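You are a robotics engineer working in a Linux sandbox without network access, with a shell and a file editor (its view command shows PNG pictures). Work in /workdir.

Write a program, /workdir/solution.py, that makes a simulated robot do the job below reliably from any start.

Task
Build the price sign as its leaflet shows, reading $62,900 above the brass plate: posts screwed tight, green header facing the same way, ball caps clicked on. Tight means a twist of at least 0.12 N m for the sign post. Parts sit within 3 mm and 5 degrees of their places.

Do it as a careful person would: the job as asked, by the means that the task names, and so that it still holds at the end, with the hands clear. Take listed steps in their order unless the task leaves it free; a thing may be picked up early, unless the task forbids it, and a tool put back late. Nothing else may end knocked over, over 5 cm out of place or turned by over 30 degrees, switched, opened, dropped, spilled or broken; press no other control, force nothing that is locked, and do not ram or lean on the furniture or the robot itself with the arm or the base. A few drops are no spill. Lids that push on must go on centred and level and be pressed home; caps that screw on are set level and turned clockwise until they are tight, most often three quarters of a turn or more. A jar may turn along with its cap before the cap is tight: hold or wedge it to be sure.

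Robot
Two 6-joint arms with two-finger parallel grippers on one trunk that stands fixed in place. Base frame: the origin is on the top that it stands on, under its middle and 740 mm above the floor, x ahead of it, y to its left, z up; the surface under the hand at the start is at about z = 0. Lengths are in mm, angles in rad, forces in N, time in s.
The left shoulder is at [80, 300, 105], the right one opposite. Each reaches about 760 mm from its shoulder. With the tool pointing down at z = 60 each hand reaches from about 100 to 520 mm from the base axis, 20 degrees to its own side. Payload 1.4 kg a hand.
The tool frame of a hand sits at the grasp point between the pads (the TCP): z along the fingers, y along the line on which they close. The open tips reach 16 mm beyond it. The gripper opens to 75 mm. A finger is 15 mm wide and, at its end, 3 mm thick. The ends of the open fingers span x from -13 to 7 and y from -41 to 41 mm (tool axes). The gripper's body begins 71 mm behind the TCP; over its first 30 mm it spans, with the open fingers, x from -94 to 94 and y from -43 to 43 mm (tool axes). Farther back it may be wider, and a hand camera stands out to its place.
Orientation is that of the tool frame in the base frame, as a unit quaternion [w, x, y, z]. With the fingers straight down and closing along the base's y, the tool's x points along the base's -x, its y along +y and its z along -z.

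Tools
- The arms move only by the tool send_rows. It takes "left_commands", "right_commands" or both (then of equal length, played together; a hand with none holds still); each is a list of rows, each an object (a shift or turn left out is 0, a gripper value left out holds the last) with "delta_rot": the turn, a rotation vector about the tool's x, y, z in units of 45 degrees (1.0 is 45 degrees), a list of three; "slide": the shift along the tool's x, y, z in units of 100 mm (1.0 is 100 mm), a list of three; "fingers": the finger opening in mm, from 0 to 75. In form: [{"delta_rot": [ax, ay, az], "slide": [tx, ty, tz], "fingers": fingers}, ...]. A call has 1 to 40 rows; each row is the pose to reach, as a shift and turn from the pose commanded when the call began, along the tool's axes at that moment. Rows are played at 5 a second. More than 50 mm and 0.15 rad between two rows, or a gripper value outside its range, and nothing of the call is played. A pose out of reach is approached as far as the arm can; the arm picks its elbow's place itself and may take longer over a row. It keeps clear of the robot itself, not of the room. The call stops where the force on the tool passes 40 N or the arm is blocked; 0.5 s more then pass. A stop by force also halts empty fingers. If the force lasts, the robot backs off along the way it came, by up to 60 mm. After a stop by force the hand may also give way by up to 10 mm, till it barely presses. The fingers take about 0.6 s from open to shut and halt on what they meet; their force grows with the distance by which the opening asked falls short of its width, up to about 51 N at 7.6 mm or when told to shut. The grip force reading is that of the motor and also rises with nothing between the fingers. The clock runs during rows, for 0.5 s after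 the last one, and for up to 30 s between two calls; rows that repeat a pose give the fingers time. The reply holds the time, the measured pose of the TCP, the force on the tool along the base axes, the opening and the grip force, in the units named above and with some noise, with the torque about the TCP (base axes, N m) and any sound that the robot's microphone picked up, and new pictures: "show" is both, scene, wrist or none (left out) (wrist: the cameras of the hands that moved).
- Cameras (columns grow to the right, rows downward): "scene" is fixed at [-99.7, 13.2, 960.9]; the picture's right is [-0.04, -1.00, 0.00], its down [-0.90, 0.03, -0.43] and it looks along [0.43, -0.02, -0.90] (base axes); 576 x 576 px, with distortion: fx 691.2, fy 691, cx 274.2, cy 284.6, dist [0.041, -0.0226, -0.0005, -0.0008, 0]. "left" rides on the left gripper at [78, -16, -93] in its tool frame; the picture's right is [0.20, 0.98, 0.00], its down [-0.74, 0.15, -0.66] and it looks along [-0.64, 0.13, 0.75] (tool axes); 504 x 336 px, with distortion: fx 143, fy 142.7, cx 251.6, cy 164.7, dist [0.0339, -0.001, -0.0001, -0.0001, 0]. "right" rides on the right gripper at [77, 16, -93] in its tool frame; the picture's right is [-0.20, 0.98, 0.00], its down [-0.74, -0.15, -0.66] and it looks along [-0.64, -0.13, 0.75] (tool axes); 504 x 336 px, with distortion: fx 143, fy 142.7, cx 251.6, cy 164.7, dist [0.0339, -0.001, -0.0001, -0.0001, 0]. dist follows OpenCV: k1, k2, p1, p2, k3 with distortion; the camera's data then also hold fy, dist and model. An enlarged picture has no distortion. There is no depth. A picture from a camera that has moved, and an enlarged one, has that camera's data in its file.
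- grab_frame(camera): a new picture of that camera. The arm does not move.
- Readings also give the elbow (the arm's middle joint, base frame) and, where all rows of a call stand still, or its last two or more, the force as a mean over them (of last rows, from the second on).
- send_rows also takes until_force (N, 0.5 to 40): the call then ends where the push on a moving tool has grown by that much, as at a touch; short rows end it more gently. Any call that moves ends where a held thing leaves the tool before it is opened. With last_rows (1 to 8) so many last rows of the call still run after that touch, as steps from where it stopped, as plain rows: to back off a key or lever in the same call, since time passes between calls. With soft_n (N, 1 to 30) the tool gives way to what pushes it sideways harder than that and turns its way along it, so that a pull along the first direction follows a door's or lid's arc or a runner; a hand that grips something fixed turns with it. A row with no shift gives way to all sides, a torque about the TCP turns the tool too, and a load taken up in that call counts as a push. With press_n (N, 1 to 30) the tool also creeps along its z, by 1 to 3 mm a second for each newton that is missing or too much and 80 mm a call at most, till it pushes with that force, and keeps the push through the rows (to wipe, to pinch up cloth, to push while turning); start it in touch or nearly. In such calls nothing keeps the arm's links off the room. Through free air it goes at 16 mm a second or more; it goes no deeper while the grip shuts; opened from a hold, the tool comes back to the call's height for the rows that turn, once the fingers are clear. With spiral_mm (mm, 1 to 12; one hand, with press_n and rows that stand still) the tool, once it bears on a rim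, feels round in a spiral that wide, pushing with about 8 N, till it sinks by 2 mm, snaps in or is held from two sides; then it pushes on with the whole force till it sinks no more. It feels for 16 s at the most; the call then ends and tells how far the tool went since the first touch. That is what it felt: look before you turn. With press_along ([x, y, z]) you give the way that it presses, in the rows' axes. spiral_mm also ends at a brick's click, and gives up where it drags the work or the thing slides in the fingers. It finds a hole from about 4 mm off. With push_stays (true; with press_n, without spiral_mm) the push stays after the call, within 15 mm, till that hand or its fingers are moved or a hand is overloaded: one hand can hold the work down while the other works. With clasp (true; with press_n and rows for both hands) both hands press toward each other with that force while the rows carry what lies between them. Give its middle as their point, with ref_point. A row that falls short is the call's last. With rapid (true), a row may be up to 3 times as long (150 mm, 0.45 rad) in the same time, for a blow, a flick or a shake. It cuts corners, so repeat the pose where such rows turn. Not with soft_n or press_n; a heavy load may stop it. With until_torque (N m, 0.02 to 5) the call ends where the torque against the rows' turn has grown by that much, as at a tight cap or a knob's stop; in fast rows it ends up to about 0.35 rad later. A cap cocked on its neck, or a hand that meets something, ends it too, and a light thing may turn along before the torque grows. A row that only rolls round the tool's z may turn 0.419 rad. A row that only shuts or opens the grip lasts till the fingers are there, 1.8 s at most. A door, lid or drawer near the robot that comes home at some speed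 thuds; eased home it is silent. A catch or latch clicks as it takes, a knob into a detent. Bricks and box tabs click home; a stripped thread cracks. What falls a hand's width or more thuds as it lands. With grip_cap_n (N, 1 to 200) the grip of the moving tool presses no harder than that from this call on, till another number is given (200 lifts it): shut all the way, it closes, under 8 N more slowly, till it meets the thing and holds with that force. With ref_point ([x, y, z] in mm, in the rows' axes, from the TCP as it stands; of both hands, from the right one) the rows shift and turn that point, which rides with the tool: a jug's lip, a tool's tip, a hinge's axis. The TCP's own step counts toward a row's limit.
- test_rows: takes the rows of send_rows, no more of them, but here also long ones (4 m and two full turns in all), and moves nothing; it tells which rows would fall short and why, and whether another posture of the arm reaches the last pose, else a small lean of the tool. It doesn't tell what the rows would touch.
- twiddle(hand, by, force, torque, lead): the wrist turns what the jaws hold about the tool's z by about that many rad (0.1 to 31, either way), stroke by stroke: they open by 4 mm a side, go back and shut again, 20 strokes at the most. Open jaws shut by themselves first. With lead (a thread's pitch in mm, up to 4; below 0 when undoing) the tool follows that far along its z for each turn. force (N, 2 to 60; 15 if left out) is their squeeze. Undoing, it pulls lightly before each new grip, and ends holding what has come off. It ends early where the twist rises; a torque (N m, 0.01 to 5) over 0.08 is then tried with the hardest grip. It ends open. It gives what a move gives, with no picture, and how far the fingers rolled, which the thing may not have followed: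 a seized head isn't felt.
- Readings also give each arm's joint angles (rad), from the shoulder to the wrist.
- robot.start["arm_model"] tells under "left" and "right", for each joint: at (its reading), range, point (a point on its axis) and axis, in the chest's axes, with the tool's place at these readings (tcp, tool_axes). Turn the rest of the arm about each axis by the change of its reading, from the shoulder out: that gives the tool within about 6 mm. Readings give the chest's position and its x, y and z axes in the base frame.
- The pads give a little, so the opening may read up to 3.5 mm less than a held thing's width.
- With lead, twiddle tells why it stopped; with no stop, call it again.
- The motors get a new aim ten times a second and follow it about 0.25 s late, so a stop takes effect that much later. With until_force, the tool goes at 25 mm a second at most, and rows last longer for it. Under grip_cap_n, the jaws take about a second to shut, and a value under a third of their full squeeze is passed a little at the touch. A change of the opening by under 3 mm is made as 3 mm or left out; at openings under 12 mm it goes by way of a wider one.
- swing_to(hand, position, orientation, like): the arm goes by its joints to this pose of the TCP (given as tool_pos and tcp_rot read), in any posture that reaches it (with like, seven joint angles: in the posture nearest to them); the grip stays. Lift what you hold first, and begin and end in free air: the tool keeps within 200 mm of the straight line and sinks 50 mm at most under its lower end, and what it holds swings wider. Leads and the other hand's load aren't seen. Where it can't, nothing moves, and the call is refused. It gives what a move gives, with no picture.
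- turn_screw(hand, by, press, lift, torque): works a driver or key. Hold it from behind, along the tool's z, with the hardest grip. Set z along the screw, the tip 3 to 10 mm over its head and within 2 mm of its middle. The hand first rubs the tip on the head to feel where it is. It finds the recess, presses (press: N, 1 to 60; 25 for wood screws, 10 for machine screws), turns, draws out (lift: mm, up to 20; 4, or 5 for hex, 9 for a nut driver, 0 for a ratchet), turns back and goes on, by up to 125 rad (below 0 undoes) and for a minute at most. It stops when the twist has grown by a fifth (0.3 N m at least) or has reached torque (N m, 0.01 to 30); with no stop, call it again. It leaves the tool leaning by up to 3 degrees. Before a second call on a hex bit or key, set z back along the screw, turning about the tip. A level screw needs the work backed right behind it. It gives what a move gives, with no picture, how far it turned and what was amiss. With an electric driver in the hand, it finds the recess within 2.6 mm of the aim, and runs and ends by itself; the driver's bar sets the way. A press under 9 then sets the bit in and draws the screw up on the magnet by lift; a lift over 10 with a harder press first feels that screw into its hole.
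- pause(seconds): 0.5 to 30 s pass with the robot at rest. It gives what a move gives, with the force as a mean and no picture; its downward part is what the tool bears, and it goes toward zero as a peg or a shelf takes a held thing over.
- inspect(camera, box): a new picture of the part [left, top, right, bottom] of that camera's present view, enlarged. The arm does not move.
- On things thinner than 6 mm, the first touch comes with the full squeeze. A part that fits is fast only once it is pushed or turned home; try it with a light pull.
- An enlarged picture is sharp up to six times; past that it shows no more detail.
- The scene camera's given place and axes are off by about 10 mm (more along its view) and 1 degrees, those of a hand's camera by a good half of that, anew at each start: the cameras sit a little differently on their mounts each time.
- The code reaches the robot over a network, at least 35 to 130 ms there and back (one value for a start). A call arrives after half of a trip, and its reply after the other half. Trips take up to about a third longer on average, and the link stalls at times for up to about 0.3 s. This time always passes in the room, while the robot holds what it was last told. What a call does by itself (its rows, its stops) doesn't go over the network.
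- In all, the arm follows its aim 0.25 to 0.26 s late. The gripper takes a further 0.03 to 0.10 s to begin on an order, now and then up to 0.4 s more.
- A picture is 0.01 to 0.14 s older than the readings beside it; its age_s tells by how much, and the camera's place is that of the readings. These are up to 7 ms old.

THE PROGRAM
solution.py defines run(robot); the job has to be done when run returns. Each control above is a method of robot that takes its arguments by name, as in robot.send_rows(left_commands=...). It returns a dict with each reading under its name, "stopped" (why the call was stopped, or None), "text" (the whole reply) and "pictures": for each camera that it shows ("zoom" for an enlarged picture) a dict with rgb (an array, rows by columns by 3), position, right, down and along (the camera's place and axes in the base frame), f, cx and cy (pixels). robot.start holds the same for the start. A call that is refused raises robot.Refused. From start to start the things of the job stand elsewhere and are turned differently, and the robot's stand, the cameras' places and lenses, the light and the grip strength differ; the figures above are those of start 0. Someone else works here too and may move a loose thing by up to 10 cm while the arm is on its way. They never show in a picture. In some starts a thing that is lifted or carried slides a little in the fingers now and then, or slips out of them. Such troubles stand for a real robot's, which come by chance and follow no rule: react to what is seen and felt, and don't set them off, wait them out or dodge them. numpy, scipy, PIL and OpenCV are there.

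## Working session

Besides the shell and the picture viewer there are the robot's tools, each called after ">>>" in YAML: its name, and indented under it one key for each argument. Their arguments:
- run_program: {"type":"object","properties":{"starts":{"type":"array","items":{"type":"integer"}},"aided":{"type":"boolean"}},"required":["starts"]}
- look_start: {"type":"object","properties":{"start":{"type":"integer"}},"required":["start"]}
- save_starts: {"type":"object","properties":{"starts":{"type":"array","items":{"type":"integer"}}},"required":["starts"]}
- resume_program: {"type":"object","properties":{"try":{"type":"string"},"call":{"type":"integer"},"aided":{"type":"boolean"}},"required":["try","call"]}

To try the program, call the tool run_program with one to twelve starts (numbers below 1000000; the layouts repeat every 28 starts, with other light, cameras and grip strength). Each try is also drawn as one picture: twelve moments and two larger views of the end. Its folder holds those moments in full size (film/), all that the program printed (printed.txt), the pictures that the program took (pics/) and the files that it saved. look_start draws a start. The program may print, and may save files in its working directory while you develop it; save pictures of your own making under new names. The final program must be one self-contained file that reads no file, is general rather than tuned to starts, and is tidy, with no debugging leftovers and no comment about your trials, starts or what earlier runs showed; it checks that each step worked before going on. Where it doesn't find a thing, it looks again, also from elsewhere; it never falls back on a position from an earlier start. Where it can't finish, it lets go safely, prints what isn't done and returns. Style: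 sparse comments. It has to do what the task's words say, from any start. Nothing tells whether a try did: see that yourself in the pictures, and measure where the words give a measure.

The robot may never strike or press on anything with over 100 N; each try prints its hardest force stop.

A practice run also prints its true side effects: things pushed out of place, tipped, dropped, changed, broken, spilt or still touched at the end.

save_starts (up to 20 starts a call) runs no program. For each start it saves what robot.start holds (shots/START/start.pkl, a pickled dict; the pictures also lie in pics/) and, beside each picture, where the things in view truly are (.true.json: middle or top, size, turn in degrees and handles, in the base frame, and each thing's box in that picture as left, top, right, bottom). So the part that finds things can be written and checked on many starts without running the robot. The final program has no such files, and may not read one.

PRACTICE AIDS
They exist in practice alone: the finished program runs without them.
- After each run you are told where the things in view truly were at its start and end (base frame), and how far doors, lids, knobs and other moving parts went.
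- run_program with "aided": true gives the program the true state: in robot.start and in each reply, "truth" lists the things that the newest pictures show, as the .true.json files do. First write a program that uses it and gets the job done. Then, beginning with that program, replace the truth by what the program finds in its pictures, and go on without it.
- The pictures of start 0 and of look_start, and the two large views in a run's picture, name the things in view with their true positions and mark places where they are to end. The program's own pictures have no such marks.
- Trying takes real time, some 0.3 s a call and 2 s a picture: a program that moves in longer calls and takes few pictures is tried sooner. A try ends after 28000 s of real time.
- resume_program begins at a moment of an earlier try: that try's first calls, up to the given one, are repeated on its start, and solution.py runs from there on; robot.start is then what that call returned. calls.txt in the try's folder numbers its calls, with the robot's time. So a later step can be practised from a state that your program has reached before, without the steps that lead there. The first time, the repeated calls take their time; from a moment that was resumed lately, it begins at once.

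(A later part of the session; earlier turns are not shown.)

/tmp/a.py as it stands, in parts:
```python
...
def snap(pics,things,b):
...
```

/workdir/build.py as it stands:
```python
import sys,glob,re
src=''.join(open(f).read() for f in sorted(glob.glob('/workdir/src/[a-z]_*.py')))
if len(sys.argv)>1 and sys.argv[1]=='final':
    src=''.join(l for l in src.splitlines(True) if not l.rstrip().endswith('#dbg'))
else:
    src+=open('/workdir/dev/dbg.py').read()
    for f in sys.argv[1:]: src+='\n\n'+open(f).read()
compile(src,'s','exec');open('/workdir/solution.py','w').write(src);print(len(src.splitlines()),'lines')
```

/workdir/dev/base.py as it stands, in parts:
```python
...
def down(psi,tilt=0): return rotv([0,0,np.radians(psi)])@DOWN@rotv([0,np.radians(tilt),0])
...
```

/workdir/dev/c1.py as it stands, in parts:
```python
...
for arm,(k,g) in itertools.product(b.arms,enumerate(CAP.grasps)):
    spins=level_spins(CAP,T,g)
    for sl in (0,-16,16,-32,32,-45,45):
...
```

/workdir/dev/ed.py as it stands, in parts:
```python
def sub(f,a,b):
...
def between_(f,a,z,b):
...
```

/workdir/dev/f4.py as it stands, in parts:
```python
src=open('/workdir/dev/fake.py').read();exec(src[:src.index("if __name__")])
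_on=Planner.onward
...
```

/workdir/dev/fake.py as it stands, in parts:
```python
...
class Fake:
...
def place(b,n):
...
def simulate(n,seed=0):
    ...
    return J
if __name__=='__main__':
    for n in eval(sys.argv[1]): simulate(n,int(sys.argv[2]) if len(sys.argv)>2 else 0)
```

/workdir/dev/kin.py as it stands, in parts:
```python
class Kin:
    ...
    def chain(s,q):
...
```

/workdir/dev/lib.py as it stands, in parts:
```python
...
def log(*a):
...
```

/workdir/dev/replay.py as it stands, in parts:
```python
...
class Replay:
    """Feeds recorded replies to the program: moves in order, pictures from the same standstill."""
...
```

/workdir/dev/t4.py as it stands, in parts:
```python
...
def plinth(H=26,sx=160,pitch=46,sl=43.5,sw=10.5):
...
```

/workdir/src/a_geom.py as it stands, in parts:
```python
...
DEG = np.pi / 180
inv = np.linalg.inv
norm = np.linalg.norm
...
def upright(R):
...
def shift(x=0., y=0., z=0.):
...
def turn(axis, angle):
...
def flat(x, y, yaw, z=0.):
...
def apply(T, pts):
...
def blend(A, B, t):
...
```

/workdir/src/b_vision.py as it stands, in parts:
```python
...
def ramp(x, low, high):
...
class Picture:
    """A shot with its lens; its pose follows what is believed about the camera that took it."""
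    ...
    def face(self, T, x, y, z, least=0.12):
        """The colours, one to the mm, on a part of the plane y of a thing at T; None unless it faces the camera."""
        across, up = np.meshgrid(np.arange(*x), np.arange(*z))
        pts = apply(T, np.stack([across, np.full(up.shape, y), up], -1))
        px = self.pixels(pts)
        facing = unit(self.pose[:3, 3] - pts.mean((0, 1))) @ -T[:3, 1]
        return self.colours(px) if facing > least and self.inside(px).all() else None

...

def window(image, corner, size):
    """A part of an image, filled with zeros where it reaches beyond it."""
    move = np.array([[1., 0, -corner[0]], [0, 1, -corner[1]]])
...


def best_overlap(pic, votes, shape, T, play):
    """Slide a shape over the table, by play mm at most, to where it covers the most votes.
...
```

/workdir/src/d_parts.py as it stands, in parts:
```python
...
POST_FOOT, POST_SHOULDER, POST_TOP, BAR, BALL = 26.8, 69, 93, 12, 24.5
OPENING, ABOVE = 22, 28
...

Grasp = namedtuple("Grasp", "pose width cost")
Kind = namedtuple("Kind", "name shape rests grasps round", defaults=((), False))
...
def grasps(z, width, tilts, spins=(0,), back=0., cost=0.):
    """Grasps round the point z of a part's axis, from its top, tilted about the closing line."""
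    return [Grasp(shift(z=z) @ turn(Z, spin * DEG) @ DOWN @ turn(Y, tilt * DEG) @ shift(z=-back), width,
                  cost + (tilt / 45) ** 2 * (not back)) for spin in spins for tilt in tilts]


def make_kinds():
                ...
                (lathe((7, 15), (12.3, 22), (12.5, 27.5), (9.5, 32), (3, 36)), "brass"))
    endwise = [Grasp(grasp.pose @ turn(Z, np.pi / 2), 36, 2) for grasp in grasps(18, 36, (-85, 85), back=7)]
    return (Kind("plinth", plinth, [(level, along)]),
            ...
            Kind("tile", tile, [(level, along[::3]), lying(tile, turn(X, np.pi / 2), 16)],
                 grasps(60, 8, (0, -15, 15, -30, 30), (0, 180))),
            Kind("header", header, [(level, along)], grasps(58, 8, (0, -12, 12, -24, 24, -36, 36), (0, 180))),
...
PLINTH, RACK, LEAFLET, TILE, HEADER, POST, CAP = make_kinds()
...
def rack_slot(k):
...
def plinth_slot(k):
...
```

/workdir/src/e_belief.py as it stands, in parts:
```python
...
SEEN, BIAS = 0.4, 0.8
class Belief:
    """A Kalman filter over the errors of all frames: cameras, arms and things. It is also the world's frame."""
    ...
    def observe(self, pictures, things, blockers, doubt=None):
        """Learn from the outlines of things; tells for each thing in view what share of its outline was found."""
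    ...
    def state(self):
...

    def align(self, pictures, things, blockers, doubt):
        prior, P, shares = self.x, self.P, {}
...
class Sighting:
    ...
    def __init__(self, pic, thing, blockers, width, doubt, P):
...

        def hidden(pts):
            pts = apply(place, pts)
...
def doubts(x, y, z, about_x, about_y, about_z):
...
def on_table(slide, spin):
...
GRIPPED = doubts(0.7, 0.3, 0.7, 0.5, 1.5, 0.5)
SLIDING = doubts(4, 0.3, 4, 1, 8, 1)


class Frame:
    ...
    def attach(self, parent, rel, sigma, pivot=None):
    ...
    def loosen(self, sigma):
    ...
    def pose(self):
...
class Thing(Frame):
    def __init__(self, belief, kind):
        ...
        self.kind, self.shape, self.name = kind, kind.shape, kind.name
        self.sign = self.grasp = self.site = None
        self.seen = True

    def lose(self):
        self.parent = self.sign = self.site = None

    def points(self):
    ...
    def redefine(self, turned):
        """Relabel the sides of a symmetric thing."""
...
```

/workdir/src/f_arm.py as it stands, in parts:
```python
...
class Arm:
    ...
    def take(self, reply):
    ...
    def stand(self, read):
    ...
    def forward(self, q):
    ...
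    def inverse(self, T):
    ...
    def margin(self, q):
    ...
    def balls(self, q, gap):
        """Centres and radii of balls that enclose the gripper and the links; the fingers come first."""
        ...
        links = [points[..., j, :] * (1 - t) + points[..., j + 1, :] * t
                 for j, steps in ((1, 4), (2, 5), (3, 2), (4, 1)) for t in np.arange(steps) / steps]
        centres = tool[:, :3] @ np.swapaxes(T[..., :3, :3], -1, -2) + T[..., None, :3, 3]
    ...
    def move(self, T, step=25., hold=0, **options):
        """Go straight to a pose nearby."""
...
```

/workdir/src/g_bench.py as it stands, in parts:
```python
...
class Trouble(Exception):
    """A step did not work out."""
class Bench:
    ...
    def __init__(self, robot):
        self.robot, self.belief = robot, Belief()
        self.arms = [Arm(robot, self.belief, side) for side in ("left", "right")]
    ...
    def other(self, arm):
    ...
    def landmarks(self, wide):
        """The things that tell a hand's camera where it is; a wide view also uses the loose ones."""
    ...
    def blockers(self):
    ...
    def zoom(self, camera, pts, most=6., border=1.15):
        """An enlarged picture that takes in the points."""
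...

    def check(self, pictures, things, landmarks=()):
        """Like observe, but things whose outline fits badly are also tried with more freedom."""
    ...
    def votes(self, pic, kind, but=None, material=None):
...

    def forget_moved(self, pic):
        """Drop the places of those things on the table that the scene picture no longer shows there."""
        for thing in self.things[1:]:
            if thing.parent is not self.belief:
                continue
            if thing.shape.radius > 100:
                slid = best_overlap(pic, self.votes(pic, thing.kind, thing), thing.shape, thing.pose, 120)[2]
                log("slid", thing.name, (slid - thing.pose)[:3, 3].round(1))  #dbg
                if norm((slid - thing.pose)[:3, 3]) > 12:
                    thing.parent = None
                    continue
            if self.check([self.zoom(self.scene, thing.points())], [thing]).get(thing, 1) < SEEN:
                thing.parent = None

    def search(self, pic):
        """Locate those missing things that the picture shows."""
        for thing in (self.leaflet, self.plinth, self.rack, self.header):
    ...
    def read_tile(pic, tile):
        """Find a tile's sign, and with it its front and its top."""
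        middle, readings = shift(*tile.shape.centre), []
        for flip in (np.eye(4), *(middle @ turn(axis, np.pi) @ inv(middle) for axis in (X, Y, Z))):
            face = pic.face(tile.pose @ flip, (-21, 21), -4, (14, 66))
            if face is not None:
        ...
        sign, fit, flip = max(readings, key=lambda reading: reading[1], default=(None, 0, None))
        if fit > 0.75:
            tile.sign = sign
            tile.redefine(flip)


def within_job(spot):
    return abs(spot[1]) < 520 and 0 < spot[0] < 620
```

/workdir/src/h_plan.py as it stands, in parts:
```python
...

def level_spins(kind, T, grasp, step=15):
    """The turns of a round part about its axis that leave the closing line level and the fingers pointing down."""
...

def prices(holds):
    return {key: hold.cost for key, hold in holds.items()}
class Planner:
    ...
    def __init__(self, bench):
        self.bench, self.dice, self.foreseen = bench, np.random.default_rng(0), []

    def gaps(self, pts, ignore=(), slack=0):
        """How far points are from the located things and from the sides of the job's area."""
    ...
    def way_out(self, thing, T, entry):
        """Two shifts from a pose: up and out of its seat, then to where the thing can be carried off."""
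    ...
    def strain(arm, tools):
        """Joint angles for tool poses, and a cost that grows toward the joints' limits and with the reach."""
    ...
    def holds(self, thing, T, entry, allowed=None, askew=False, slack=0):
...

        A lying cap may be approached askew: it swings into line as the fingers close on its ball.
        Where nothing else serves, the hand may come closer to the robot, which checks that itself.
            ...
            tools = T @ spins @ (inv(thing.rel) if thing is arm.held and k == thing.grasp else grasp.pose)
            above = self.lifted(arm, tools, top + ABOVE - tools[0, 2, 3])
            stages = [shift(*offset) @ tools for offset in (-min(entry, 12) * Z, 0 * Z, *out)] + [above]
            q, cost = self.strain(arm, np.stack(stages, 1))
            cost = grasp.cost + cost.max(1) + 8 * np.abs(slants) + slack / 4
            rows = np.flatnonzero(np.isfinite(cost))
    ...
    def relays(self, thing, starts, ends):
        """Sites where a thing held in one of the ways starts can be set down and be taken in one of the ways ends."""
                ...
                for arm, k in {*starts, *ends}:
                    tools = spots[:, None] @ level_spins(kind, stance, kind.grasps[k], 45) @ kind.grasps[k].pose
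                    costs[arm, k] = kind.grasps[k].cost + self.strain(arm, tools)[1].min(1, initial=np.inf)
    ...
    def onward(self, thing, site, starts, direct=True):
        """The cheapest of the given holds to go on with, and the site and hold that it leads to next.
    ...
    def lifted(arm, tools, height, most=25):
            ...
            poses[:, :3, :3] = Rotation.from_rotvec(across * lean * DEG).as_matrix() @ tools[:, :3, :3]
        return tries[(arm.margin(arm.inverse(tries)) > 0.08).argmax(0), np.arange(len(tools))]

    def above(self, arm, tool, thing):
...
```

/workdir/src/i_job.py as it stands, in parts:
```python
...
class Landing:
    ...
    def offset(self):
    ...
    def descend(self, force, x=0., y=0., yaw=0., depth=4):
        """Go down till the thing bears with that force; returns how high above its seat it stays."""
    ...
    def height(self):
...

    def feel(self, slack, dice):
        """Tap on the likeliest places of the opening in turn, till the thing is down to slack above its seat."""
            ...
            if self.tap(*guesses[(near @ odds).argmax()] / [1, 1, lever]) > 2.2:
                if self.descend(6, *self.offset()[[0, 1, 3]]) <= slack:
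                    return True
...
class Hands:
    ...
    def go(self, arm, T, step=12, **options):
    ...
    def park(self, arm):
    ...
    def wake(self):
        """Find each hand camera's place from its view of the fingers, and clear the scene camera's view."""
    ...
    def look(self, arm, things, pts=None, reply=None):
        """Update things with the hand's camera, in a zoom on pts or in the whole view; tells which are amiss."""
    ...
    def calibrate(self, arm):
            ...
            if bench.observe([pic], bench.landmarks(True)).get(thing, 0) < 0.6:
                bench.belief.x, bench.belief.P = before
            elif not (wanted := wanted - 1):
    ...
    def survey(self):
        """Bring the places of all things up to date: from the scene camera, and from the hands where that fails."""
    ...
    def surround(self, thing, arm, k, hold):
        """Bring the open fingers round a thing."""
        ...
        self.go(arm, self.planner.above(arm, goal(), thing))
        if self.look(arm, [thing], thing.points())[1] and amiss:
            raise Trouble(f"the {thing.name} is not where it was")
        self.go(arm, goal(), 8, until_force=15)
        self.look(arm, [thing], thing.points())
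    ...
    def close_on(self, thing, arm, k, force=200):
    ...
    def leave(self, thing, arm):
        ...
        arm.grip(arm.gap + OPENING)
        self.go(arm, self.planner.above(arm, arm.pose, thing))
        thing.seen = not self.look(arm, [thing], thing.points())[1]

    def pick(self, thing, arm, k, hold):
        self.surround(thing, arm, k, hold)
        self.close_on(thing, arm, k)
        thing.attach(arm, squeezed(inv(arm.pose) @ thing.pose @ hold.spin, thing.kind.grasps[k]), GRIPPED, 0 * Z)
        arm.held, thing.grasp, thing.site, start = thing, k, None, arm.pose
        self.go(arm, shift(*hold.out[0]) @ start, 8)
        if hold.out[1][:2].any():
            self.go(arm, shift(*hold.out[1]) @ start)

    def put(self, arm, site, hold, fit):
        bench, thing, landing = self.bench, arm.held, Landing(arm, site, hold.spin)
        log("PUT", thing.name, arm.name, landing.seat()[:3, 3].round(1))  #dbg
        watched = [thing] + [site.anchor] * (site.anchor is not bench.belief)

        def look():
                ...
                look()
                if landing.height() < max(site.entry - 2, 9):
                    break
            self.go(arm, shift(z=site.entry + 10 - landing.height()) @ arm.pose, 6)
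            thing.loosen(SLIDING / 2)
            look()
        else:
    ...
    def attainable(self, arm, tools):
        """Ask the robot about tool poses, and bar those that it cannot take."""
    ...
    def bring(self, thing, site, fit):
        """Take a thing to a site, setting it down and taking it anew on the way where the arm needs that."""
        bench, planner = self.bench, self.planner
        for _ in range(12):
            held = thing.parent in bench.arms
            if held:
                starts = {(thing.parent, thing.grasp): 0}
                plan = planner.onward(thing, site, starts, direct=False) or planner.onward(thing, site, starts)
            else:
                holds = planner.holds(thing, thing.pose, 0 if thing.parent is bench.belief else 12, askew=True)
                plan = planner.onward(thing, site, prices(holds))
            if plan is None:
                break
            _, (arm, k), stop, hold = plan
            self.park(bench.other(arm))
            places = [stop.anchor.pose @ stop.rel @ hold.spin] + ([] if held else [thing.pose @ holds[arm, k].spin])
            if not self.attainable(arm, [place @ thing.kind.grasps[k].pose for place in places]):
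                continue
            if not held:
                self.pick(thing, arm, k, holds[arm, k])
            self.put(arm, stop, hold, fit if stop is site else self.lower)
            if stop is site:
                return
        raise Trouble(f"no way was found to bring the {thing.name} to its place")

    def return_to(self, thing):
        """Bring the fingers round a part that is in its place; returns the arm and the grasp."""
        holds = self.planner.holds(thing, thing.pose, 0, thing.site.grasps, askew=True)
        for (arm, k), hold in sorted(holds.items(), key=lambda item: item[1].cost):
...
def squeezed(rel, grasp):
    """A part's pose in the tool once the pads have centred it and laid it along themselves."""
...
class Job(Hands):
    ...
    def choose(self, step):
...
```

View /workdir/v/a.png

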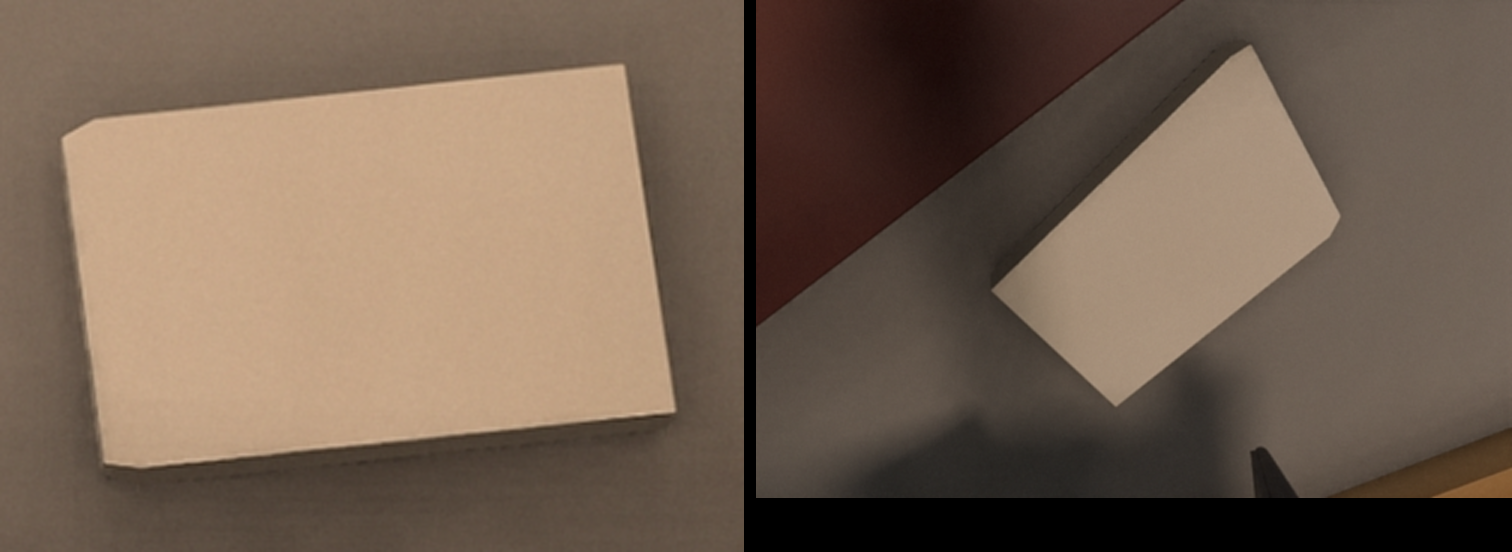

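```bash
cd /workdir; cat > /tmp/e7.py <<'EOF'
exec(open('/workdir/dev/ed.py').read())
sub('f_arm.py','for j, steps in ((1, 4), (2, 5), (3, 2), (4, 1)) for t in np.arange(steps) / steps]','for j, steps in ((1, 4), (2, 5), (3, 2), (4, 1)) for t in np.arange(steps) / steps][1:]')
sub('h_plan.py','return tries[(arm.margin(arm.inverse(tries)) > 0.08).argmax(0), np.arange(len(tools))]','return tries[np.minimum(arm.margin(arm.inverse(tries)), 0.08).round(2).argmax(0), np.arange(len(tools))]')
sub('i_job.py','''        self.go(arm, self.planner.above(arm, arm.pose, thing))
        thing.seen''','''        arm.move(self.planner.above(arm, arm.pose, thing), 12)
        thing.seen''')
# grasps
sub('d_parts.py','Grasp = namedtuple("Grasp", "pose width cost")','Grasp = namedtuple("Grasp", "pose width cost back")')
sub('d_parts.py','cost + (tilt / 45) ** 2 * (not back)) for spin','cost + (tilt / 45) ** 2 * (not back), back) for spin')
sub('d_parts.py','endwise = [Grasp(grasp.pose @ turn(Z, np.pi / 2), 36, 2) for grasp in grasps(18, 36, (-85, 85), back=7)]',
 '''endwise = [grasp._replace(pose=grasp.pose @ turn(Z, np.pi / 2)) for grasp in grasps(18, 36, (-85, 85), back=7, cost=2)]
    edgewise = [grasp for z in (52, 30) for tilt, back in ((65, 15.7), (47, 17.2))
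                for grasp in grasps(z, 42, (-tilt, tilt), (90, 270), back, cost=8 + (z < 40))]''')
sub('d_parts.py','grasps(60, 8, (0, -15, 15, -30, 30), (0, 180))),','grasps(60, 8, (0, -15, 15, -30, 30), (0, 180)) + edgewise),')
between_('h_plan.py','def level_spins(','def prices(','''def level_spins(kind, T, grasp, step=15, slope=0.15):
    """The turns of a round part about its axis that leave the closing line level and the fingers pointing down."""
    spins = np.array([turn(Z, angle) for angle in np.arange(0, 360 if kind.round else 1, step) * DEG])
    tools = T @ spins @ grasp
    return spins[(np.abs(tools[:, 2, 1]) < slope) & (tools[:, 2, 2] < -0.05)]


''')
sub('h_plan.py','level_spins(kind, stance, kind.grasps[k], 45)','level_spins(kind, stance, kind.grasps[k].pose, 45)')
between_('h_plan.py','        A lying cap may be approached askew','            above = self.lifted','''        A lying cap may be taken askew by its ball. Where nothing else serves, the hand may come closer
        to the robot, which checks that itself.
        """
        found, out, top = {}, self.way_out(thing, T, entry), apply(T, thing.shape.pts)[:, 2].max()
        for arm, (k, grasp) in itertools.product(self.bench.arms, enumerate(thing.kind.grasps)):
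            held = thing is arm.held and k == thing.grasp
            tool = inv(thing.rel) if held else grasp.pose
            spins = level_spins(thing.kind, T, tool, slope=0.15 if thing.kind.round and not held else 0.6)
            if not len(spins) or (allowed and k not in allowed):
                continue
            slants = np.array([0, -16, 16, -32, 32, -45, 45] if askew and thing.kind is CAP and T[2, 2] < 0.5 else [0]) * DEG
            swings = [shift(z=BALL) @ turn(T[2, :3], slant) @ shift(z=-BALL) for slant in slants]
            spins, slants = np.concatenate([swing @ spins for swing in swings]), np.repeat(slants, len(spins))
            tools = T @ spins @ tool
''')
sub('h_plan.py','8 * np.abs(slants) + slack / 4','14 * np.abs(slants) + slack / 4')
between_('i_job.py','    def pick(self, thing','    def put(self','''    def pick(self, thing, arm, k, hold):
        grasp = thing.kind.grasps[k]
        self.surround(thing, arm, k, hold)
        self.close_on(thing, arm, k)
        rel = squeezed(inv(arm.pose) @ thing.pose @ hold.spin, grasp) @ inv(hold.spin)
        thing.attach(arm, rel, ROLLING / 3 if thing.kind is CAP else GRIPPED, grasp.back * Z)
        arm.held, thing.grasp, thing.site, start = thing, k, None, arm.pose
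        self.go(arm, shift(*hold.out[0]) @ start, 8)
        if hold.out[1][:2].any():
            self.go(arm, shift(*hold.out[1]) @ start)
        if thing.kind is CAP:
            self.look(arm, [thing], thing.points())

''')
sub('e_belief.py','SLIDING = doubts(4, 0.3, 4, 1, 8, 1)','SLIDING = doubts(4, 0.3, 4, 1, 8, 1)\nROLLING = doubts(2.5, 1, 2.5, 12, 12, 12)')
between_('i_job.py','        bench, planner = self.bench, self.planner\n        for _ in range(12):','    def return_to','''        bench, planner = self.bench, self.planner
        trusted = thing.parent not in bench.arms
        for _ in range(20):
            if held := thing.parent in bench.arms:
                starts = {(thing.parent, thing.grasp): 0}
                plan = planner.onward(thing, site, starts, trusted) or planner.onward(thing, site, starts)
            else:
                holds = planner.holds(thing, thing.pose, 0 if thing.parent is bench.belief else 12, askew=True)
                plan, trusted = planner.onward(thing, site, prices(holds)), True
            if plan is None:
                break
            _, (arm, k), stop, hold = plan
            self.park(bench.other(arm))
            tool = inv(thing.rel) if held else thing.kind.grasps[k].pose
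            places = [stop.anchor.pose @ stop.rel @ hold.spin] + ([] if held else [thing.pose @ holds[arm, k].spin])
            if not self.attainable(arm, [place @ tool for place in places]):
                continue
            if not held:
                self.pick(thing, arm, k, holds[arm, k])
                continue
            self.put(arm, stop, hold, fit if stop is site else self.lower)
            if stop is site:
                return
        raise Trouble(f"no way was found to bring the {thing.name} to its place")

''')
sub('i_job.py','''                if landing.height() < max(site.entry - 2, 9):
''','''                if not site.entry or landing.height() < site.entry - 2 and not landing.strayed():
''')
sub('i_job.py','''    def feel(self, slack, dice):''','''    def strayed(self):
        return norm(self.offset()[:2]) > 5

    def feel(self, slack, dice):''')
sub('i_job.py','''                if self.descend(6, *self.offset()[[0, 1, 3]]) <= slack:''','''                if self.strayed():
                    break
                if self.descend(6, *self.offset()[[0, 1, 3]]) <= slack:''')
sub('i_job.py','''            thing.loosen(SLIDING / 2)
''','''            thing.loosen(bench.freedom(thing) / 2)
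''')
between_('g_bench.py','    def check(self, pictures','    def hidden(','''    def freedom(self, thing):
        """How a thing may have shifted on the table or in the fingers."""
        if thing.parent is self.belief:
            return on_table(7, 2 + 100 / thing.shape.radius)
        return ROLLING if thing.kind is CAP else SLIDING

    def check(self, pictures, things, landmarks=()):
        """Like observe, but loose things whose outline fits badly are tried again from other poses nearby."""
        belief, before = self.belief, self.belief.state()
        shares = self.observe(pictures, [*things, *landmarks])
        doubtful = [t for t in things if shares.get(t, 1) < 0.65 and (t.parent is belief or t.parent in self.arms)]
        if not doubtful:
            return shares
        belief.restore(before)
        self.observe(pictures, [thing for thing in (*things, *landmarks) if thing not in doubtful])
        for thing in doubtful:
            base, trials = belief.state(), []
            for reach in (0, 0.01, 0.7, 0.7, 1, 1, 1.5, 1.5, 2, 2)[:10 if thing.parent in self.arms else 4]:
                belief.restore(base)
                thing.loosen(self.freedom(thing) * (reach > 0))
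                belief.x[thing.at] += reach * self.freedom(thing) * self.dice.normal(size=6)
                share = belief.observe(pictures, [thing], self.blockers()).get(thing, 0)
                trials.append((share - 0.15 * (reach > 0) * (share < 0.75), share, belief.state()))
                if share > 0.75:
                    break
            _, shares[thing], state = max(trials, key=lambda trial: trial[0])
            belief.restore(state if shares[thing] > SEEN else base)
            log("  RETRIED", thing.name, [round(float(trial[1]), 2) for trial in trials])  #dbg
        snap(pictures, things, self)  #dbg
        return shares

''')
sub('g_bench.py','self.robot, self.belief = robot, Belief()','self.robot, self.belief, self.dice = robot, Belief(), np.random.default_rng(0)')
sub('h_plan.py','bench, np.random.default_rng(0), []','bench, bench.dice, []')
sub('e_belief.py','    def align(self','''    def restore(self, state):
        self.x, self.P = (part.copy() for part in state)

    def align(self''')
sub('i_job.py','bench.belief.x, bench.belief.P = before','bench.belief.restore(before)')
between_('g_bench.py','    def forget_moved(','    def search(self','''    def forget_moved(self, pic):
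        """Drop the places of things on the table, and of those that a hand missed, unless the scene camera sees them."""
        for thing in self.things[1:]:
            if not thing.located or thing.parent in self.arms or (thing.seen and thing.parent is not self.belief):
                continue
            if thing.shape.radius > 100 and thing.parent is self.belief:
                slid = best_overlap(pic, self.votes(pic, thing.kind, thing), thing.shape, thing.pose, 120)[2]
                log("slid", thing.name, (slid - thing.pose)[:3, 3].round(1))  #dbg
                if norm((slid - thing.pose)[:3, 3]) > 12:
                    thing.lose()
                    continue
            if self.check([self.zoom(self.scene, thing.points())], [thing]).get(thing, thing.seen) < SEEN:
                thing.lose()
            thing.seen = True

''')
sub('e_belief.py','''        self.sign = self.grasp = self.site = None
        self.seen = True''','''        self.sign = self.former_sign = self.grasp = self.site = None
        self.seen = True''')
sub('e_belief.py','''        self.parent = self.sign = self.site = None
''','''        self.former_sign, self.seen = self.sign or self.former_sign, True
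        self.parent = self.sign = self.site = None
''')
sub('i_job.py','''        if self.look(arm, [thing], thing.points())[1] and amiss:
''','''        if self.look(arm, [thing], thing.points())[1] and amiss:
            thing.seen = False
''')
sub('g_bench.py','''                thing.parent = None

    def read(self''','''                thing.parent = None
            else:
                self.read(close, thing)

    def read(self''')
between_('g_bench.py','        if fit > 0.75:\n            tile.sign','def within_job','''        if fit > 0.75:
            tile.sign = sign
            tile.redefine(flip)
        elif readings and fit < 0.45 and abs(tile.pose[2, 1]) > 0.7:
            flips = [flip for flip in flips if (tile.pose @ flip)[2, 1] > 0]
            taper = end_taper(pic.face(tile.pose @ flips[0] @ turn(Z, np.pi), (-25, 25, 0.25), -4, (-3, 69, 0.25)))
            log("  taper", taper)  #dbg
            if 0.8 < abs(taper) < 4:
                tile.sign = tile.former_sign
                tile.redefine(flips[taper < 0])


''')
sub('g_bench.py','''        for flip in (np.eye(4), *(middle @ turn(axis, np.pi) @ inv(middle) for axis in (X, Y, Z))):
''','''        flips = [np.eye(4), *(middle @ turn(axis, np.pi) @ inv(middle) for axis in (X, Y, Z))]
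        for flip in flips:
''')
sub('g_bench.py','''"""Find a tile's sign, and with it its front and its top."""''','''"""Find a tile's sign, and with it its front and its top; one that lies on its face has its foot tapered."""''')
sub('b_vision.py','def window(image','''def end_taper(face):
    """By how many mm a light tile, shown at four pixels to the mm, is narrower at its first end than at its last."""
    if face is None:
        return 0
    level = face.mean(-1)
    widths = ramp(level / np.median(level[40:-40, 40:-40]), 0.8, 0.9).sum(1) / 4
    rows = np.flatnonzero(widths > 32)
    return widths[rows[-8:-2]].mean() - widths[rows[2:8]].mean() if len(rows) > 200 else 0


def window(image''')
sub('b_vision.py','"""The colours, one to the mm, on a part','"""The colours, over ranges of x and z, on a part')
EOF
python3 /tmp/e7.py; sed -i 's/flips\[taper < 0\]/flips[int(taper < 0)]/' src/g_bench.py; sed -i 's/spins=level_spins(CAP,T,g)/spins=level_spins(CAP,T,g.pose)/' dev/c1.py; cat dev/replay.py; python3 build.py
```

```text
exec(open('/workdir/dev/lib.py').read())
class Replay:
    """Feeds recorded replies to the program: moves in order, pictures from the same standstill."""
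    class Refused(Exception): pass
    def __init__(s,run):
        s.start,s.rec=records(run);s.i=0;s.used=set()
    def block(s):
        j=s.i
        while j<len(s.rec) and s.rec[j][0]!='send_rows': j+=1
        return j
    def send_rows(s,**kw):
        j=s.block();n,k,r=s.rec[j];s.i=j+1
        assert ('left_commands' in k)==('left_commands' in kw),(j,'side')
        return r
    def test_rows(s,**kw):
        for j in range(s.i,s.block()):
            if s.rec[j][0]=='test_rows' and j not in s.used: s.used.add(j);return s.rec[j][2]
        return {'text':'ok'}
    def grab_frame(s,camera):
        return next(r for n,k,r in s.rec[s.i:s.block()] if n=='grab_frame' and k['camera']==camera)
    def inspect(s,camera,box):
        c=[(np.abs(np.subtract(k['box'],box)).sum(),j) for j,(n,k,r) in enumerate(s.rec) if s.i<=j<s.block() and n=='inspect' and k['camera']==camera]
        return s.rec[min(c)[1]][2]
2127 lines
```

```bash
cd /workdir; cat > /tmp/z.py <<'EOF'
exec(open('/workdir/dev/replay.py').read())
R=Replay('020_start56/');J=Job(R);b=J.bench;J.wake();J.survey()
t=b.tiles[4];t.sign='2';t.lose()
for k,s in ((3,0),(7,1)): b.tiles[k].attach(b.plinth,plinth_slot(s),0.1)
R.i=91;print([r[0] for r in R.rec[88:94]])
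for a in b.arms: a.take(R.rec[89][2])
pic=Picture(next(r for n,k,r in R.rec[88:] if n=='grab_frame')['pictures']['scene'],b.scene)
VERBOSE=True;b.search(pic);print(t.sign,t.pose)
for i in (104,110):
    a=b.arms[R.rec[i][1]['camera']=='left' and 0 or int(R.rec[i][1]['camera']=='right')];r=[x for x in R.rec[:i] if x[0]=='send_rows'][-1][2];a.take(r)
    b.check([Picture(r['pictures'][a.name],a.camera)],[],b.landmarks(True))
    p=Picture(R.rec[i][2]['pictures']['zoom'],a.camera);b.check([p],[t],b.landmarks(False));b.read(p,t);print(t.pose[:3,2:].T)
EOF
python3 /tmp/z.py 2>&1 | cut -c1-150
cat > dev/f5.py <<'EOF'
# lying tile planning: f5.py layout ntrials
src=open('/workdir/dev/fake.py').read();exec(src[:src.index("if __name__")])
_perform=Job.perform
for trial in range(int(sys.argv[2])):
    rng=np.random.default_rng(trial);which=rng.integers(6)
    def perform(self,step):
        b=self.bench
        if step is self.steps[which] and not hasattr(self,'dropped'):
            self.dropped=1;t=self.choose(step)
            for _ in range(1000):
                p=blend(t.pose,b.plinth.pose@step.site.rel,rng.uniform())[:2,3]+rng.normal(0,25,2)
                T=flat(*p,rng.uniform(0,6.3))@turn(X,rng.choice([-1,1])*np.pi/2)@shift(z=-33);T=shift(z=4)@T
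                if self.planner.gaps(apply(T,t.shape.skin),[t]).min()>0: break
            print('gap',self.planner.gaps(apply(T,t.shape.skin),[t]).min().round(),end=' ')
            t.attach(b.belief,T,0)
        _perform(self,step)
        if step is self.steps[which]: raise KeyboardInterrupt
    Job.perform=perform
    import builtins;out=[]
    _s=Job.surround
    def sur(self,t,arm,k,h): out.append(f'{arm.name[0]}{k}') if hasattr(self,'dropped') else 0;_s(self,t,arm,k,h)
    Job.surround=sur
    print=lambda *a,**k:builtins.print(*a,**k) if not str(a[0]).startswith('Setback') and (len(a)<3 or a[1]=='EXC') else None
    try: simulate(int(sys.argv[1])+trial);builtins.print('FAIL',out)
    except KeyboardInterrupt: builtins.print('ok',out)
    Job.surround=_s
EOF
timeout 500 python3 dev/f5.py 0 10 > /tmp/f1.txt 2>&1 & timeout 500 python3 dev/f5.py 14 10 > /tmp/f2.txt 2>&1; wait; cat /tmp/f1.txt /tmp/f2.txt | cut -c1-200
```

```text
['send_rows', 'send_rows', 'send_rows', 'grab_frame', 'inspect', 'inspect']
small tile 22298 0.72 [544. 106.   4.] [-0.15 -0.99  0.  ]
  saw {'tile': 0.27}
small tile 30921 0.91 [329. 507.   4.] [ 0.1 -1.   0. ]
  saw {'tile': 0.17}
small tile 32410 0.87 [252. -69.   4.] [ 0.34 -0.94  0.  ]
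  saw {'tile': 0.69}
   glyph [(0.19, '6'), (0.18, '5'), (0.17, '8')]
   glyph [(0.23, '$'), (0.2, '8'), (0.2, '2')]
  taper 1.9279289
2 [[  0.94  -0.     0.35 251.07]
 [  0.35   0.    -0.94 -69.86]
 [  0.     1.     0.     4.  ]
 [  0.     0.     0.     1.  ]]
  saw {'plinth': 0.93, 'rack': 0.88, 'header': 0.59}
  saw {'tile': 0.67, 'plinth': 1.0, 'rack': 1.0}
   glyph [(0.22, '5'), (0.21, '8'), (0.21, '6')]
   glyph [(0.28, '8'), (0.26, '4'), (0.25, '$')]
  taper -6.063862
[[  0.34  -0.94   0.  ]
 [252.54 -62.59   4.  ]]
  saw {'plinth': 0.97, 'rack': 0.91, 'header': 0.45}
  saw {'tile': 0.71, 'plinth': 1.0}
   glyph [(0.18, '5'), (0.16, '8'), (0.16, '6')]
   glyph [(0.21, '2'), (0.19, '0'), (0.19, '$')]
  taper 2.047512
[[  0.34  -0.94   0.  ]
 [249.55 -60.56   4.  ]]
gap 3.0 FAIL []
gap 13.0 FAIL []
gap 3.0 FAIL []
gap 14.0 FAIL []
gap 3.0 FAIL []
gap 2.0 FAIL []
gap 3.0 FAIL []
gap 3.0 FAIL []
gap 3.0 FAIL []
gap 3.0 FAIL []
gap 0.0 FAIL []
gap 0.0 FAIL []
gap 5.0 FAIL []
gap 3.0 FAIL []
gap 0.0 ok ['l25', 'r6']
gap 3.0 FAIL []
gap 3.0 FAIL []
gap 10.0 FAIL []
gap 5.0 FAIL []
gap 3.0 FAIL []
```

```bash
cd /workdir; cat > /tmp/z.py <<'EOF'
src=open('/workdir/dev/fake.py').read();exec(src[:src.index("if __name__")])
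n=0;CAPYAW=lambda o:(o['yaw']+180)*DEG
R=Fake(n);J=Job(R);b=J.bench;place(b,n);P=J.planner
for a in b.arms: a.stand(a.chain.forward(a.rest)[0]) if setattr(a,'angles',a.rest) is None else 0
t=b.tiles[4]
def show(T):
  print(T[:3,3])
  for arm,(k,g) in itertools.product(b.arms[1:],enumerate(TILE.grasps)):
    tool=T@g.pose
    if k<10 or tool[2,2]>-.05: continue
    q,c=P.strain(arm,tool[None])
    if np.isfinite(c[0]):
        cen,rad=arm.balls(q,g.width+OPENING);G=P.gaps(cen[0],[t])-rad;H=cen[0,:,2]-rad
        print(arm.name[0],k,'z',tool[:3,2],'tcp',tool[2,3].round(1),'things',G.min().round(1),G.argmin(),'table',H.min().round(1),H.argmin())
    else: print(k,'unreachable',q)
  print({(a.name[0],k):round(h.cost,1) for (a,k),h in P.holds(t,T,0).items()})
T=np.array([[.94,0,.35,251],[.35,0,-.94,-66],[0,1,0,4],[0,0,0,1]]);T[:3,:3]=upright(T[:3,:3]);t.attach(b.belief,T,0);show(T)
show(flat(290,-100,0));show(b.rack.pose@rack_slot(4))
EOF
python3 /tmp/z.py 2>&1 | cut -c1-170
```

```text
[251. -66.   4.]
r 11 z [-0.15  0.4  -0.91] tcp 18.2 things 2.8 31 table 1.9 24
r 12 z [-0.15  0.4  -0.91] tcp 18.2 things 2.0 11 table 1.9 0
r 15 z [-0.24  0.64 -0.73] tcp 16.6 things 2.2 35 table 1.6 24
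r 16 z [-0.24  0.64 -0.73] tcp 16.6 things -16.5 72 table -9.9 19
r 19 z [-0.15  0.4  -0.91] tcp 18.2 things -0.7 27 table 1.9 24
r 20 z [-0.15  0.4  -0.91] tcp 18.2 things 0.0 13 table 1.9 0
r 23 z [-0.24  0.64 -0.73] tcp 16.6 things -0.2 35 table 1.6 24
r 24 z [-0.24  0.64 -0.73] tcp 16.6 things -13.0 72 table -9.9 19
{('r', 15): np.float64(10.3)}
[ 290. -100.    0.]
r 10 z [ 0.    0.91 -0.42] tcp 58.6 things 1.1 61 table 4.3 61
11 unreachable [[ 1.03  1.24  0.85  2.13  2.06 -0.25]]
12 unreachable [[0.98 0.95 1.08 2.17 2.1  2.87]]
r 13 z [ 0.    0.91 -0.42] tcp 58.6 things -7.7 19 table -4.6 19
r 14 z [ 0.    0.73 -0.68] tcp 63.7 things 21.0 61 table 47.0 61
15 unreachable [[ 1.01  0.95  1.09  1.83  1.97 -0.41]]
16 unreachable [[0.92 0.66 1.34 1.85 2.03 2.67]]
r 17 z [ 0.    0.73 -0.68] tcp 63.7 things 4.3 19 table 30.3 19
r 18 z [ 0.    0.91 -0.42] tcp 36.6 things 1.1 61 table -17.7 61
19 unreachable [[ 1.03  1.28  0.85  2.08  2.06 -0.25]]
20 unreachable [[0.98 0.97 1.12 2.11 2.1  2.87]]
r 21 z [ 0.    0.91 -0.42] tcp 36.6 things -5.7 20 table -26.6 19
r 22 z [ 0.    0.73 -0.68] tcp 41.7 things 0.7 61 table 25.0 61
23 unreachable [[ 1.01  0.98  1.13  1.77  1.97 -0.41]]
24 unreachable [[0.92 0.68 1.4  1.77 2.03 2.67]]
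r 25 z [ 0.    0.73 -0.68] tcp 41.7 things -9.6 19 table 8.3 19
{('l', 1): np.float64(0.8), ('l', 3): np.float64(1.0), ('l', 5): np.float64(2.0), ('l', 7): np.float64(1.4), ('l', 9): np.float64(1.5), ('l', 12): np.float64(8.6), ('l', 
[386.81 -37.97   5.  ]
r 10 z [ 0.91  0.03 -0.42] tcp 63.6 things -4.5 23 table 9.3 61
11 unreachable [[0.48  nan  nan  nan 1.17  nan]]
12 unreachable [[0.51  nan  nan  nan 1.14  nan]]
13 unreachable [[ 1.06  0.32  2.5  -0.51  2.46 -2.53]]
r 14 z [ 0.73  0.03 -0.68] tcp 68.7 things -4.5 23 table 52.0 61
15 unreachable [[0.5   nan  nan  nan 1.24  nan]]
16 unreachable [[0.55  nan  nan  nan 1.2   nan]]
17 unreachable [[ 1.01  0.17  2.29  0.14  2.22 -2.36]]
r 18 z [ 0.91  0.03 -0.42] tcp 41.6 things -4.5 23 table -12.7 61
19 unreachable [[0.48  nan  nan  nan 1.17  nan]]
20 unreachable [[0.51  nan  nan  nan 1.14  nan]]
21 unreachable [[ 1.06  0.41  2.51 -0.62  2.46 -2.53]]
r 22 z [ 0.73  0.03 -0.68] tcp 46.7 things -5.7 2 table 30.0 61
23 unreachable [[0.5   nan  nan  nan 1.24  nan]]
24 unreachable [[0.55  nan  nan  nan 1.2   nan]]
25 unreachable [[ 1.01  0.23  2.33  0.04  2.22 -2.36]]
{('l', 1): np.float64(1.0), ('l', 3): np.float64(1.2), ('r', 5): np.float64(1.4), ('r', 6): np.float64(0.6), ('r', 8): np.float64(1.0)}
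```

```bash
cd /workdir; cat >> /tmp/z.py <<'EOF'
print('----')
T=np.array([[.94,0,.35,251],[.35,0,-.94,-66],[0,1,0,4],[0,0,0,1]]);T[:3,:3]=upright(T[:3,:3])
site=J.steps[2].site
f=lambda d:[(a.name[0],k,round(float(getattr(v,'cost',v)),1)) for (a,k),v in d.items()]
starts=prices(P.holds(t,T,0,askew=True));ends=P.holds(t,site.anchor.pose@site.rel,site.entry);print(f(starts),f(ends))
for e,r in P.relays(t,starts,prices(ends))[:12]:
    T=r.anchor.pose@r.rel;print(T[:3,3],T[:3,0],[x for x in f(P.holds(t,T,r.entry)) if x[1]>9])
print(P.onward(t,site,starts))
EOF
python3 /tmp/z.py 2>&1 | sed -n '/----/,$p' | cut -c1-190
```

```text
----
[('r', 15, 10.3)] [('l', 0, 0.3), ('l', 1, 0.1), ('l', 3, 0.5), ('r', 5, 0.0), ('r', 6, 0.2), ('r', 7, 1.2), ('r', 8, 0.6)]
[386.81 -37.97   5.  ] [ 0.03 -1.    0.  ] []
[ 300. -300.    0.] [-1.  0.  0.] [('l', 10, 10.2), ('l', 14, 10.1), ('l', 22, 11.1), ('r', 17, 8.8)]
[ 300. -300.    0.] [-0.87  0.5   0.  ] []
[ 300. -120.    0.] [-0.87 -0.5   0.  ] [('l', 14, 8.4), ('r', 16, 9.5), ('r', 17, 9.4), ('r', 24, 10.6)]
[ 270. -300.    0.] [-1.  0.  0.] [('l', 14, 9.9), ('r', 17, 9.5)]
[ 330. -300.    0.] [-0.87  0.5   0.  ] []
[300. -90.   0.] [-0.87 -0.5   0.  ] [('l', 14, 8.2), ('r', 16, 9.4), ('r', 24, 10.5)]
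[270.  30.   0.] [0.5  0.87 0.  ] [('l', 16, 8.1), ('r', 15, 9.2), ('r', 16, 9.7)]
[ 330. -300.    0.] [-1.  0.  0.] [('l', 10, 10.9)]
[ 300. -150.    0.] [-0.87 -0.5   0.  ] [('l', 14, 8.5), ('r', 17, 9.1)]
[120. 180.   0.] [-0.5  -0.87  0.  ] [('r', 12, 9.6), ('r', 15, 9.5), ('r', 16, 8.9), ('r', 24, 10.2)]
[270.   0.   0.] [0.5  0.87 0.  ] [('l', 16, 8.1), ('r', 15, 8.8), ('r', 16, 9.3)]
(np.float64(25.761412957104803), (<__main__.Arm object at 0x7fb4f0f9a710>, 15), Site(anchor=<__main__.Belief object at 0x7fb4f0cfd2b0>, rel=array([[  -1.,   -0.,    0.,  300.],
       [   0.,   -1.,    0., -150.],
       [   0.,    0.,    1.,    0.],
       [   0.,    0.,    0.,    1.]]), entry=0, grasps=None), Hold(cost=np.float64(8.717155000378797), spin=array([[1., 0., 0., 0.],
       [0., 1., 0., 0.],
       [0., 0., 1., 0.],
       [0., 0., 0., 1.]]), out=(array([ 0.,  0., 16.]), array([ 0.,  0., 16.]))))
```

```bash
cd /workdir; (timeout 575 python3 dev/fake.py "[0,1,2,3,6,9,11,12]" > /tmp/f1.txt 2>&1 & timeout 575 python3 dev/fake.py "[16,17,19,20,22,24,25]" > /tmp/f2.txt 2>&1; wait); cat /tmp/f1.txt /tmp/f2.txt | cut -c1-170 | uniq
```

```text
0 tL1 tR5 tR6 tL1 tR6 tL3 pL0 pR0 hR10 cL8 cR4 sim 581 cpu 24
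1 tR6 tR0 tR0 tR6 tR0 tR8 tR0 tL5 tR6 tR1 pR0 pL0 hL3 hL8 cL6 cL10 cL6 sim 813 cpu 78
2 cR10 tL1 tR6 tR6 tL0 tR5 tL1 pL0 pR0 hL3 cL5 cL9 cR8 sim 639 cpu 34
3 tR6 tR6 tR6 tL1 tR5 tL1 pL0 pR0 hR10 cL11 cR6 cR8 sim 616 cpu 36
6 tL1 tR5 tR6 tL3 tR6 tL1 tR6 pL0 pR0 hL3 hR10 cR13 cL10 cL11 cR4 sim 739 cpu 72
9 cR10 tL0 tR0 tR0 tR6 tR0 tL5 tL5 tL1 tL5 pR0 pL0 hR2 hR3 cR8 cL11 cL5 sim 763 cpu 45
11 tL1 tR0 tR0 tR6 tL5 tL5 tL5 tL1 tL5 pR0 pL0 hR2 hL10 cR8 cL9 cR4 sim 752 cpu 65
12 tR6 tR0 tR6 tR0 tL5 tL5 tR6 tR1 pR0 pL0 hL9 hL10 cR8 cL20 cL6 sim 728 cpu 37
16 tR6 tR6 tR6 tL0 tL1 tR5 pL0 pR0 hR8 cL10 cL6 cR13 cR10 cR4 sim 634 cpu 43
17 tL0 tR8 tL1 tL0 tR6 tL0 pL0 pR0 hL8 hL11 cL10 cR5 sim 619 cpu 29
19 tL1 tR0 tR0 tR6 tR1 tL7 tL5 tL1 tL0 pR0 pL0 hL3 hR3 cR5 cL14 cL8 sim 743 cpu 52
20 tR6 tR5 tR5 tL1 tR5 tL1 pL1 pL0 pR0 hR10 cL10 cR6 sim 570 cpu 25
22 tR6 tR6 tR6 tL0 tR5 tL3 pL0 pR0 hR3 hR8 cL8 cR6 cR16 cR8 sim 640 cpu 70
24 cL14 tR5 tR0 tR0 tR2 tR6 tR0 tR6 tR0 tR0 pR0 pL0 hL10 cL7 cL6 cL8 sim 728 cpu 40
25 tL1 tR0 tR0 tR6 tR0 tL0 tR1 tL7 tR5 tR1 pR0 pL0 hR3 cR13 cR4 cL10 cR6 sim 795 cpu 53
```

```bash
cd /workdir && ls && wc -l src/*.py && python3 build.py && wc -l solution.py
```

```text
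build.py
dev
lg.sh
mont.py
old
pics
runs
shots
solution.py
src
src_v18
start0
v
   185 src/a_geom.py
   281 src/b_vision.py
    69 src/c_chain.py
   106 src/d_parts.py
   196 src/e_belief.py
   206 src/f_arm.py
   231 src/g_bench.py
   231 src/h_plan.py
   576 src/i_job.py
  2081 total
2127 lines
2127 solution.py
```

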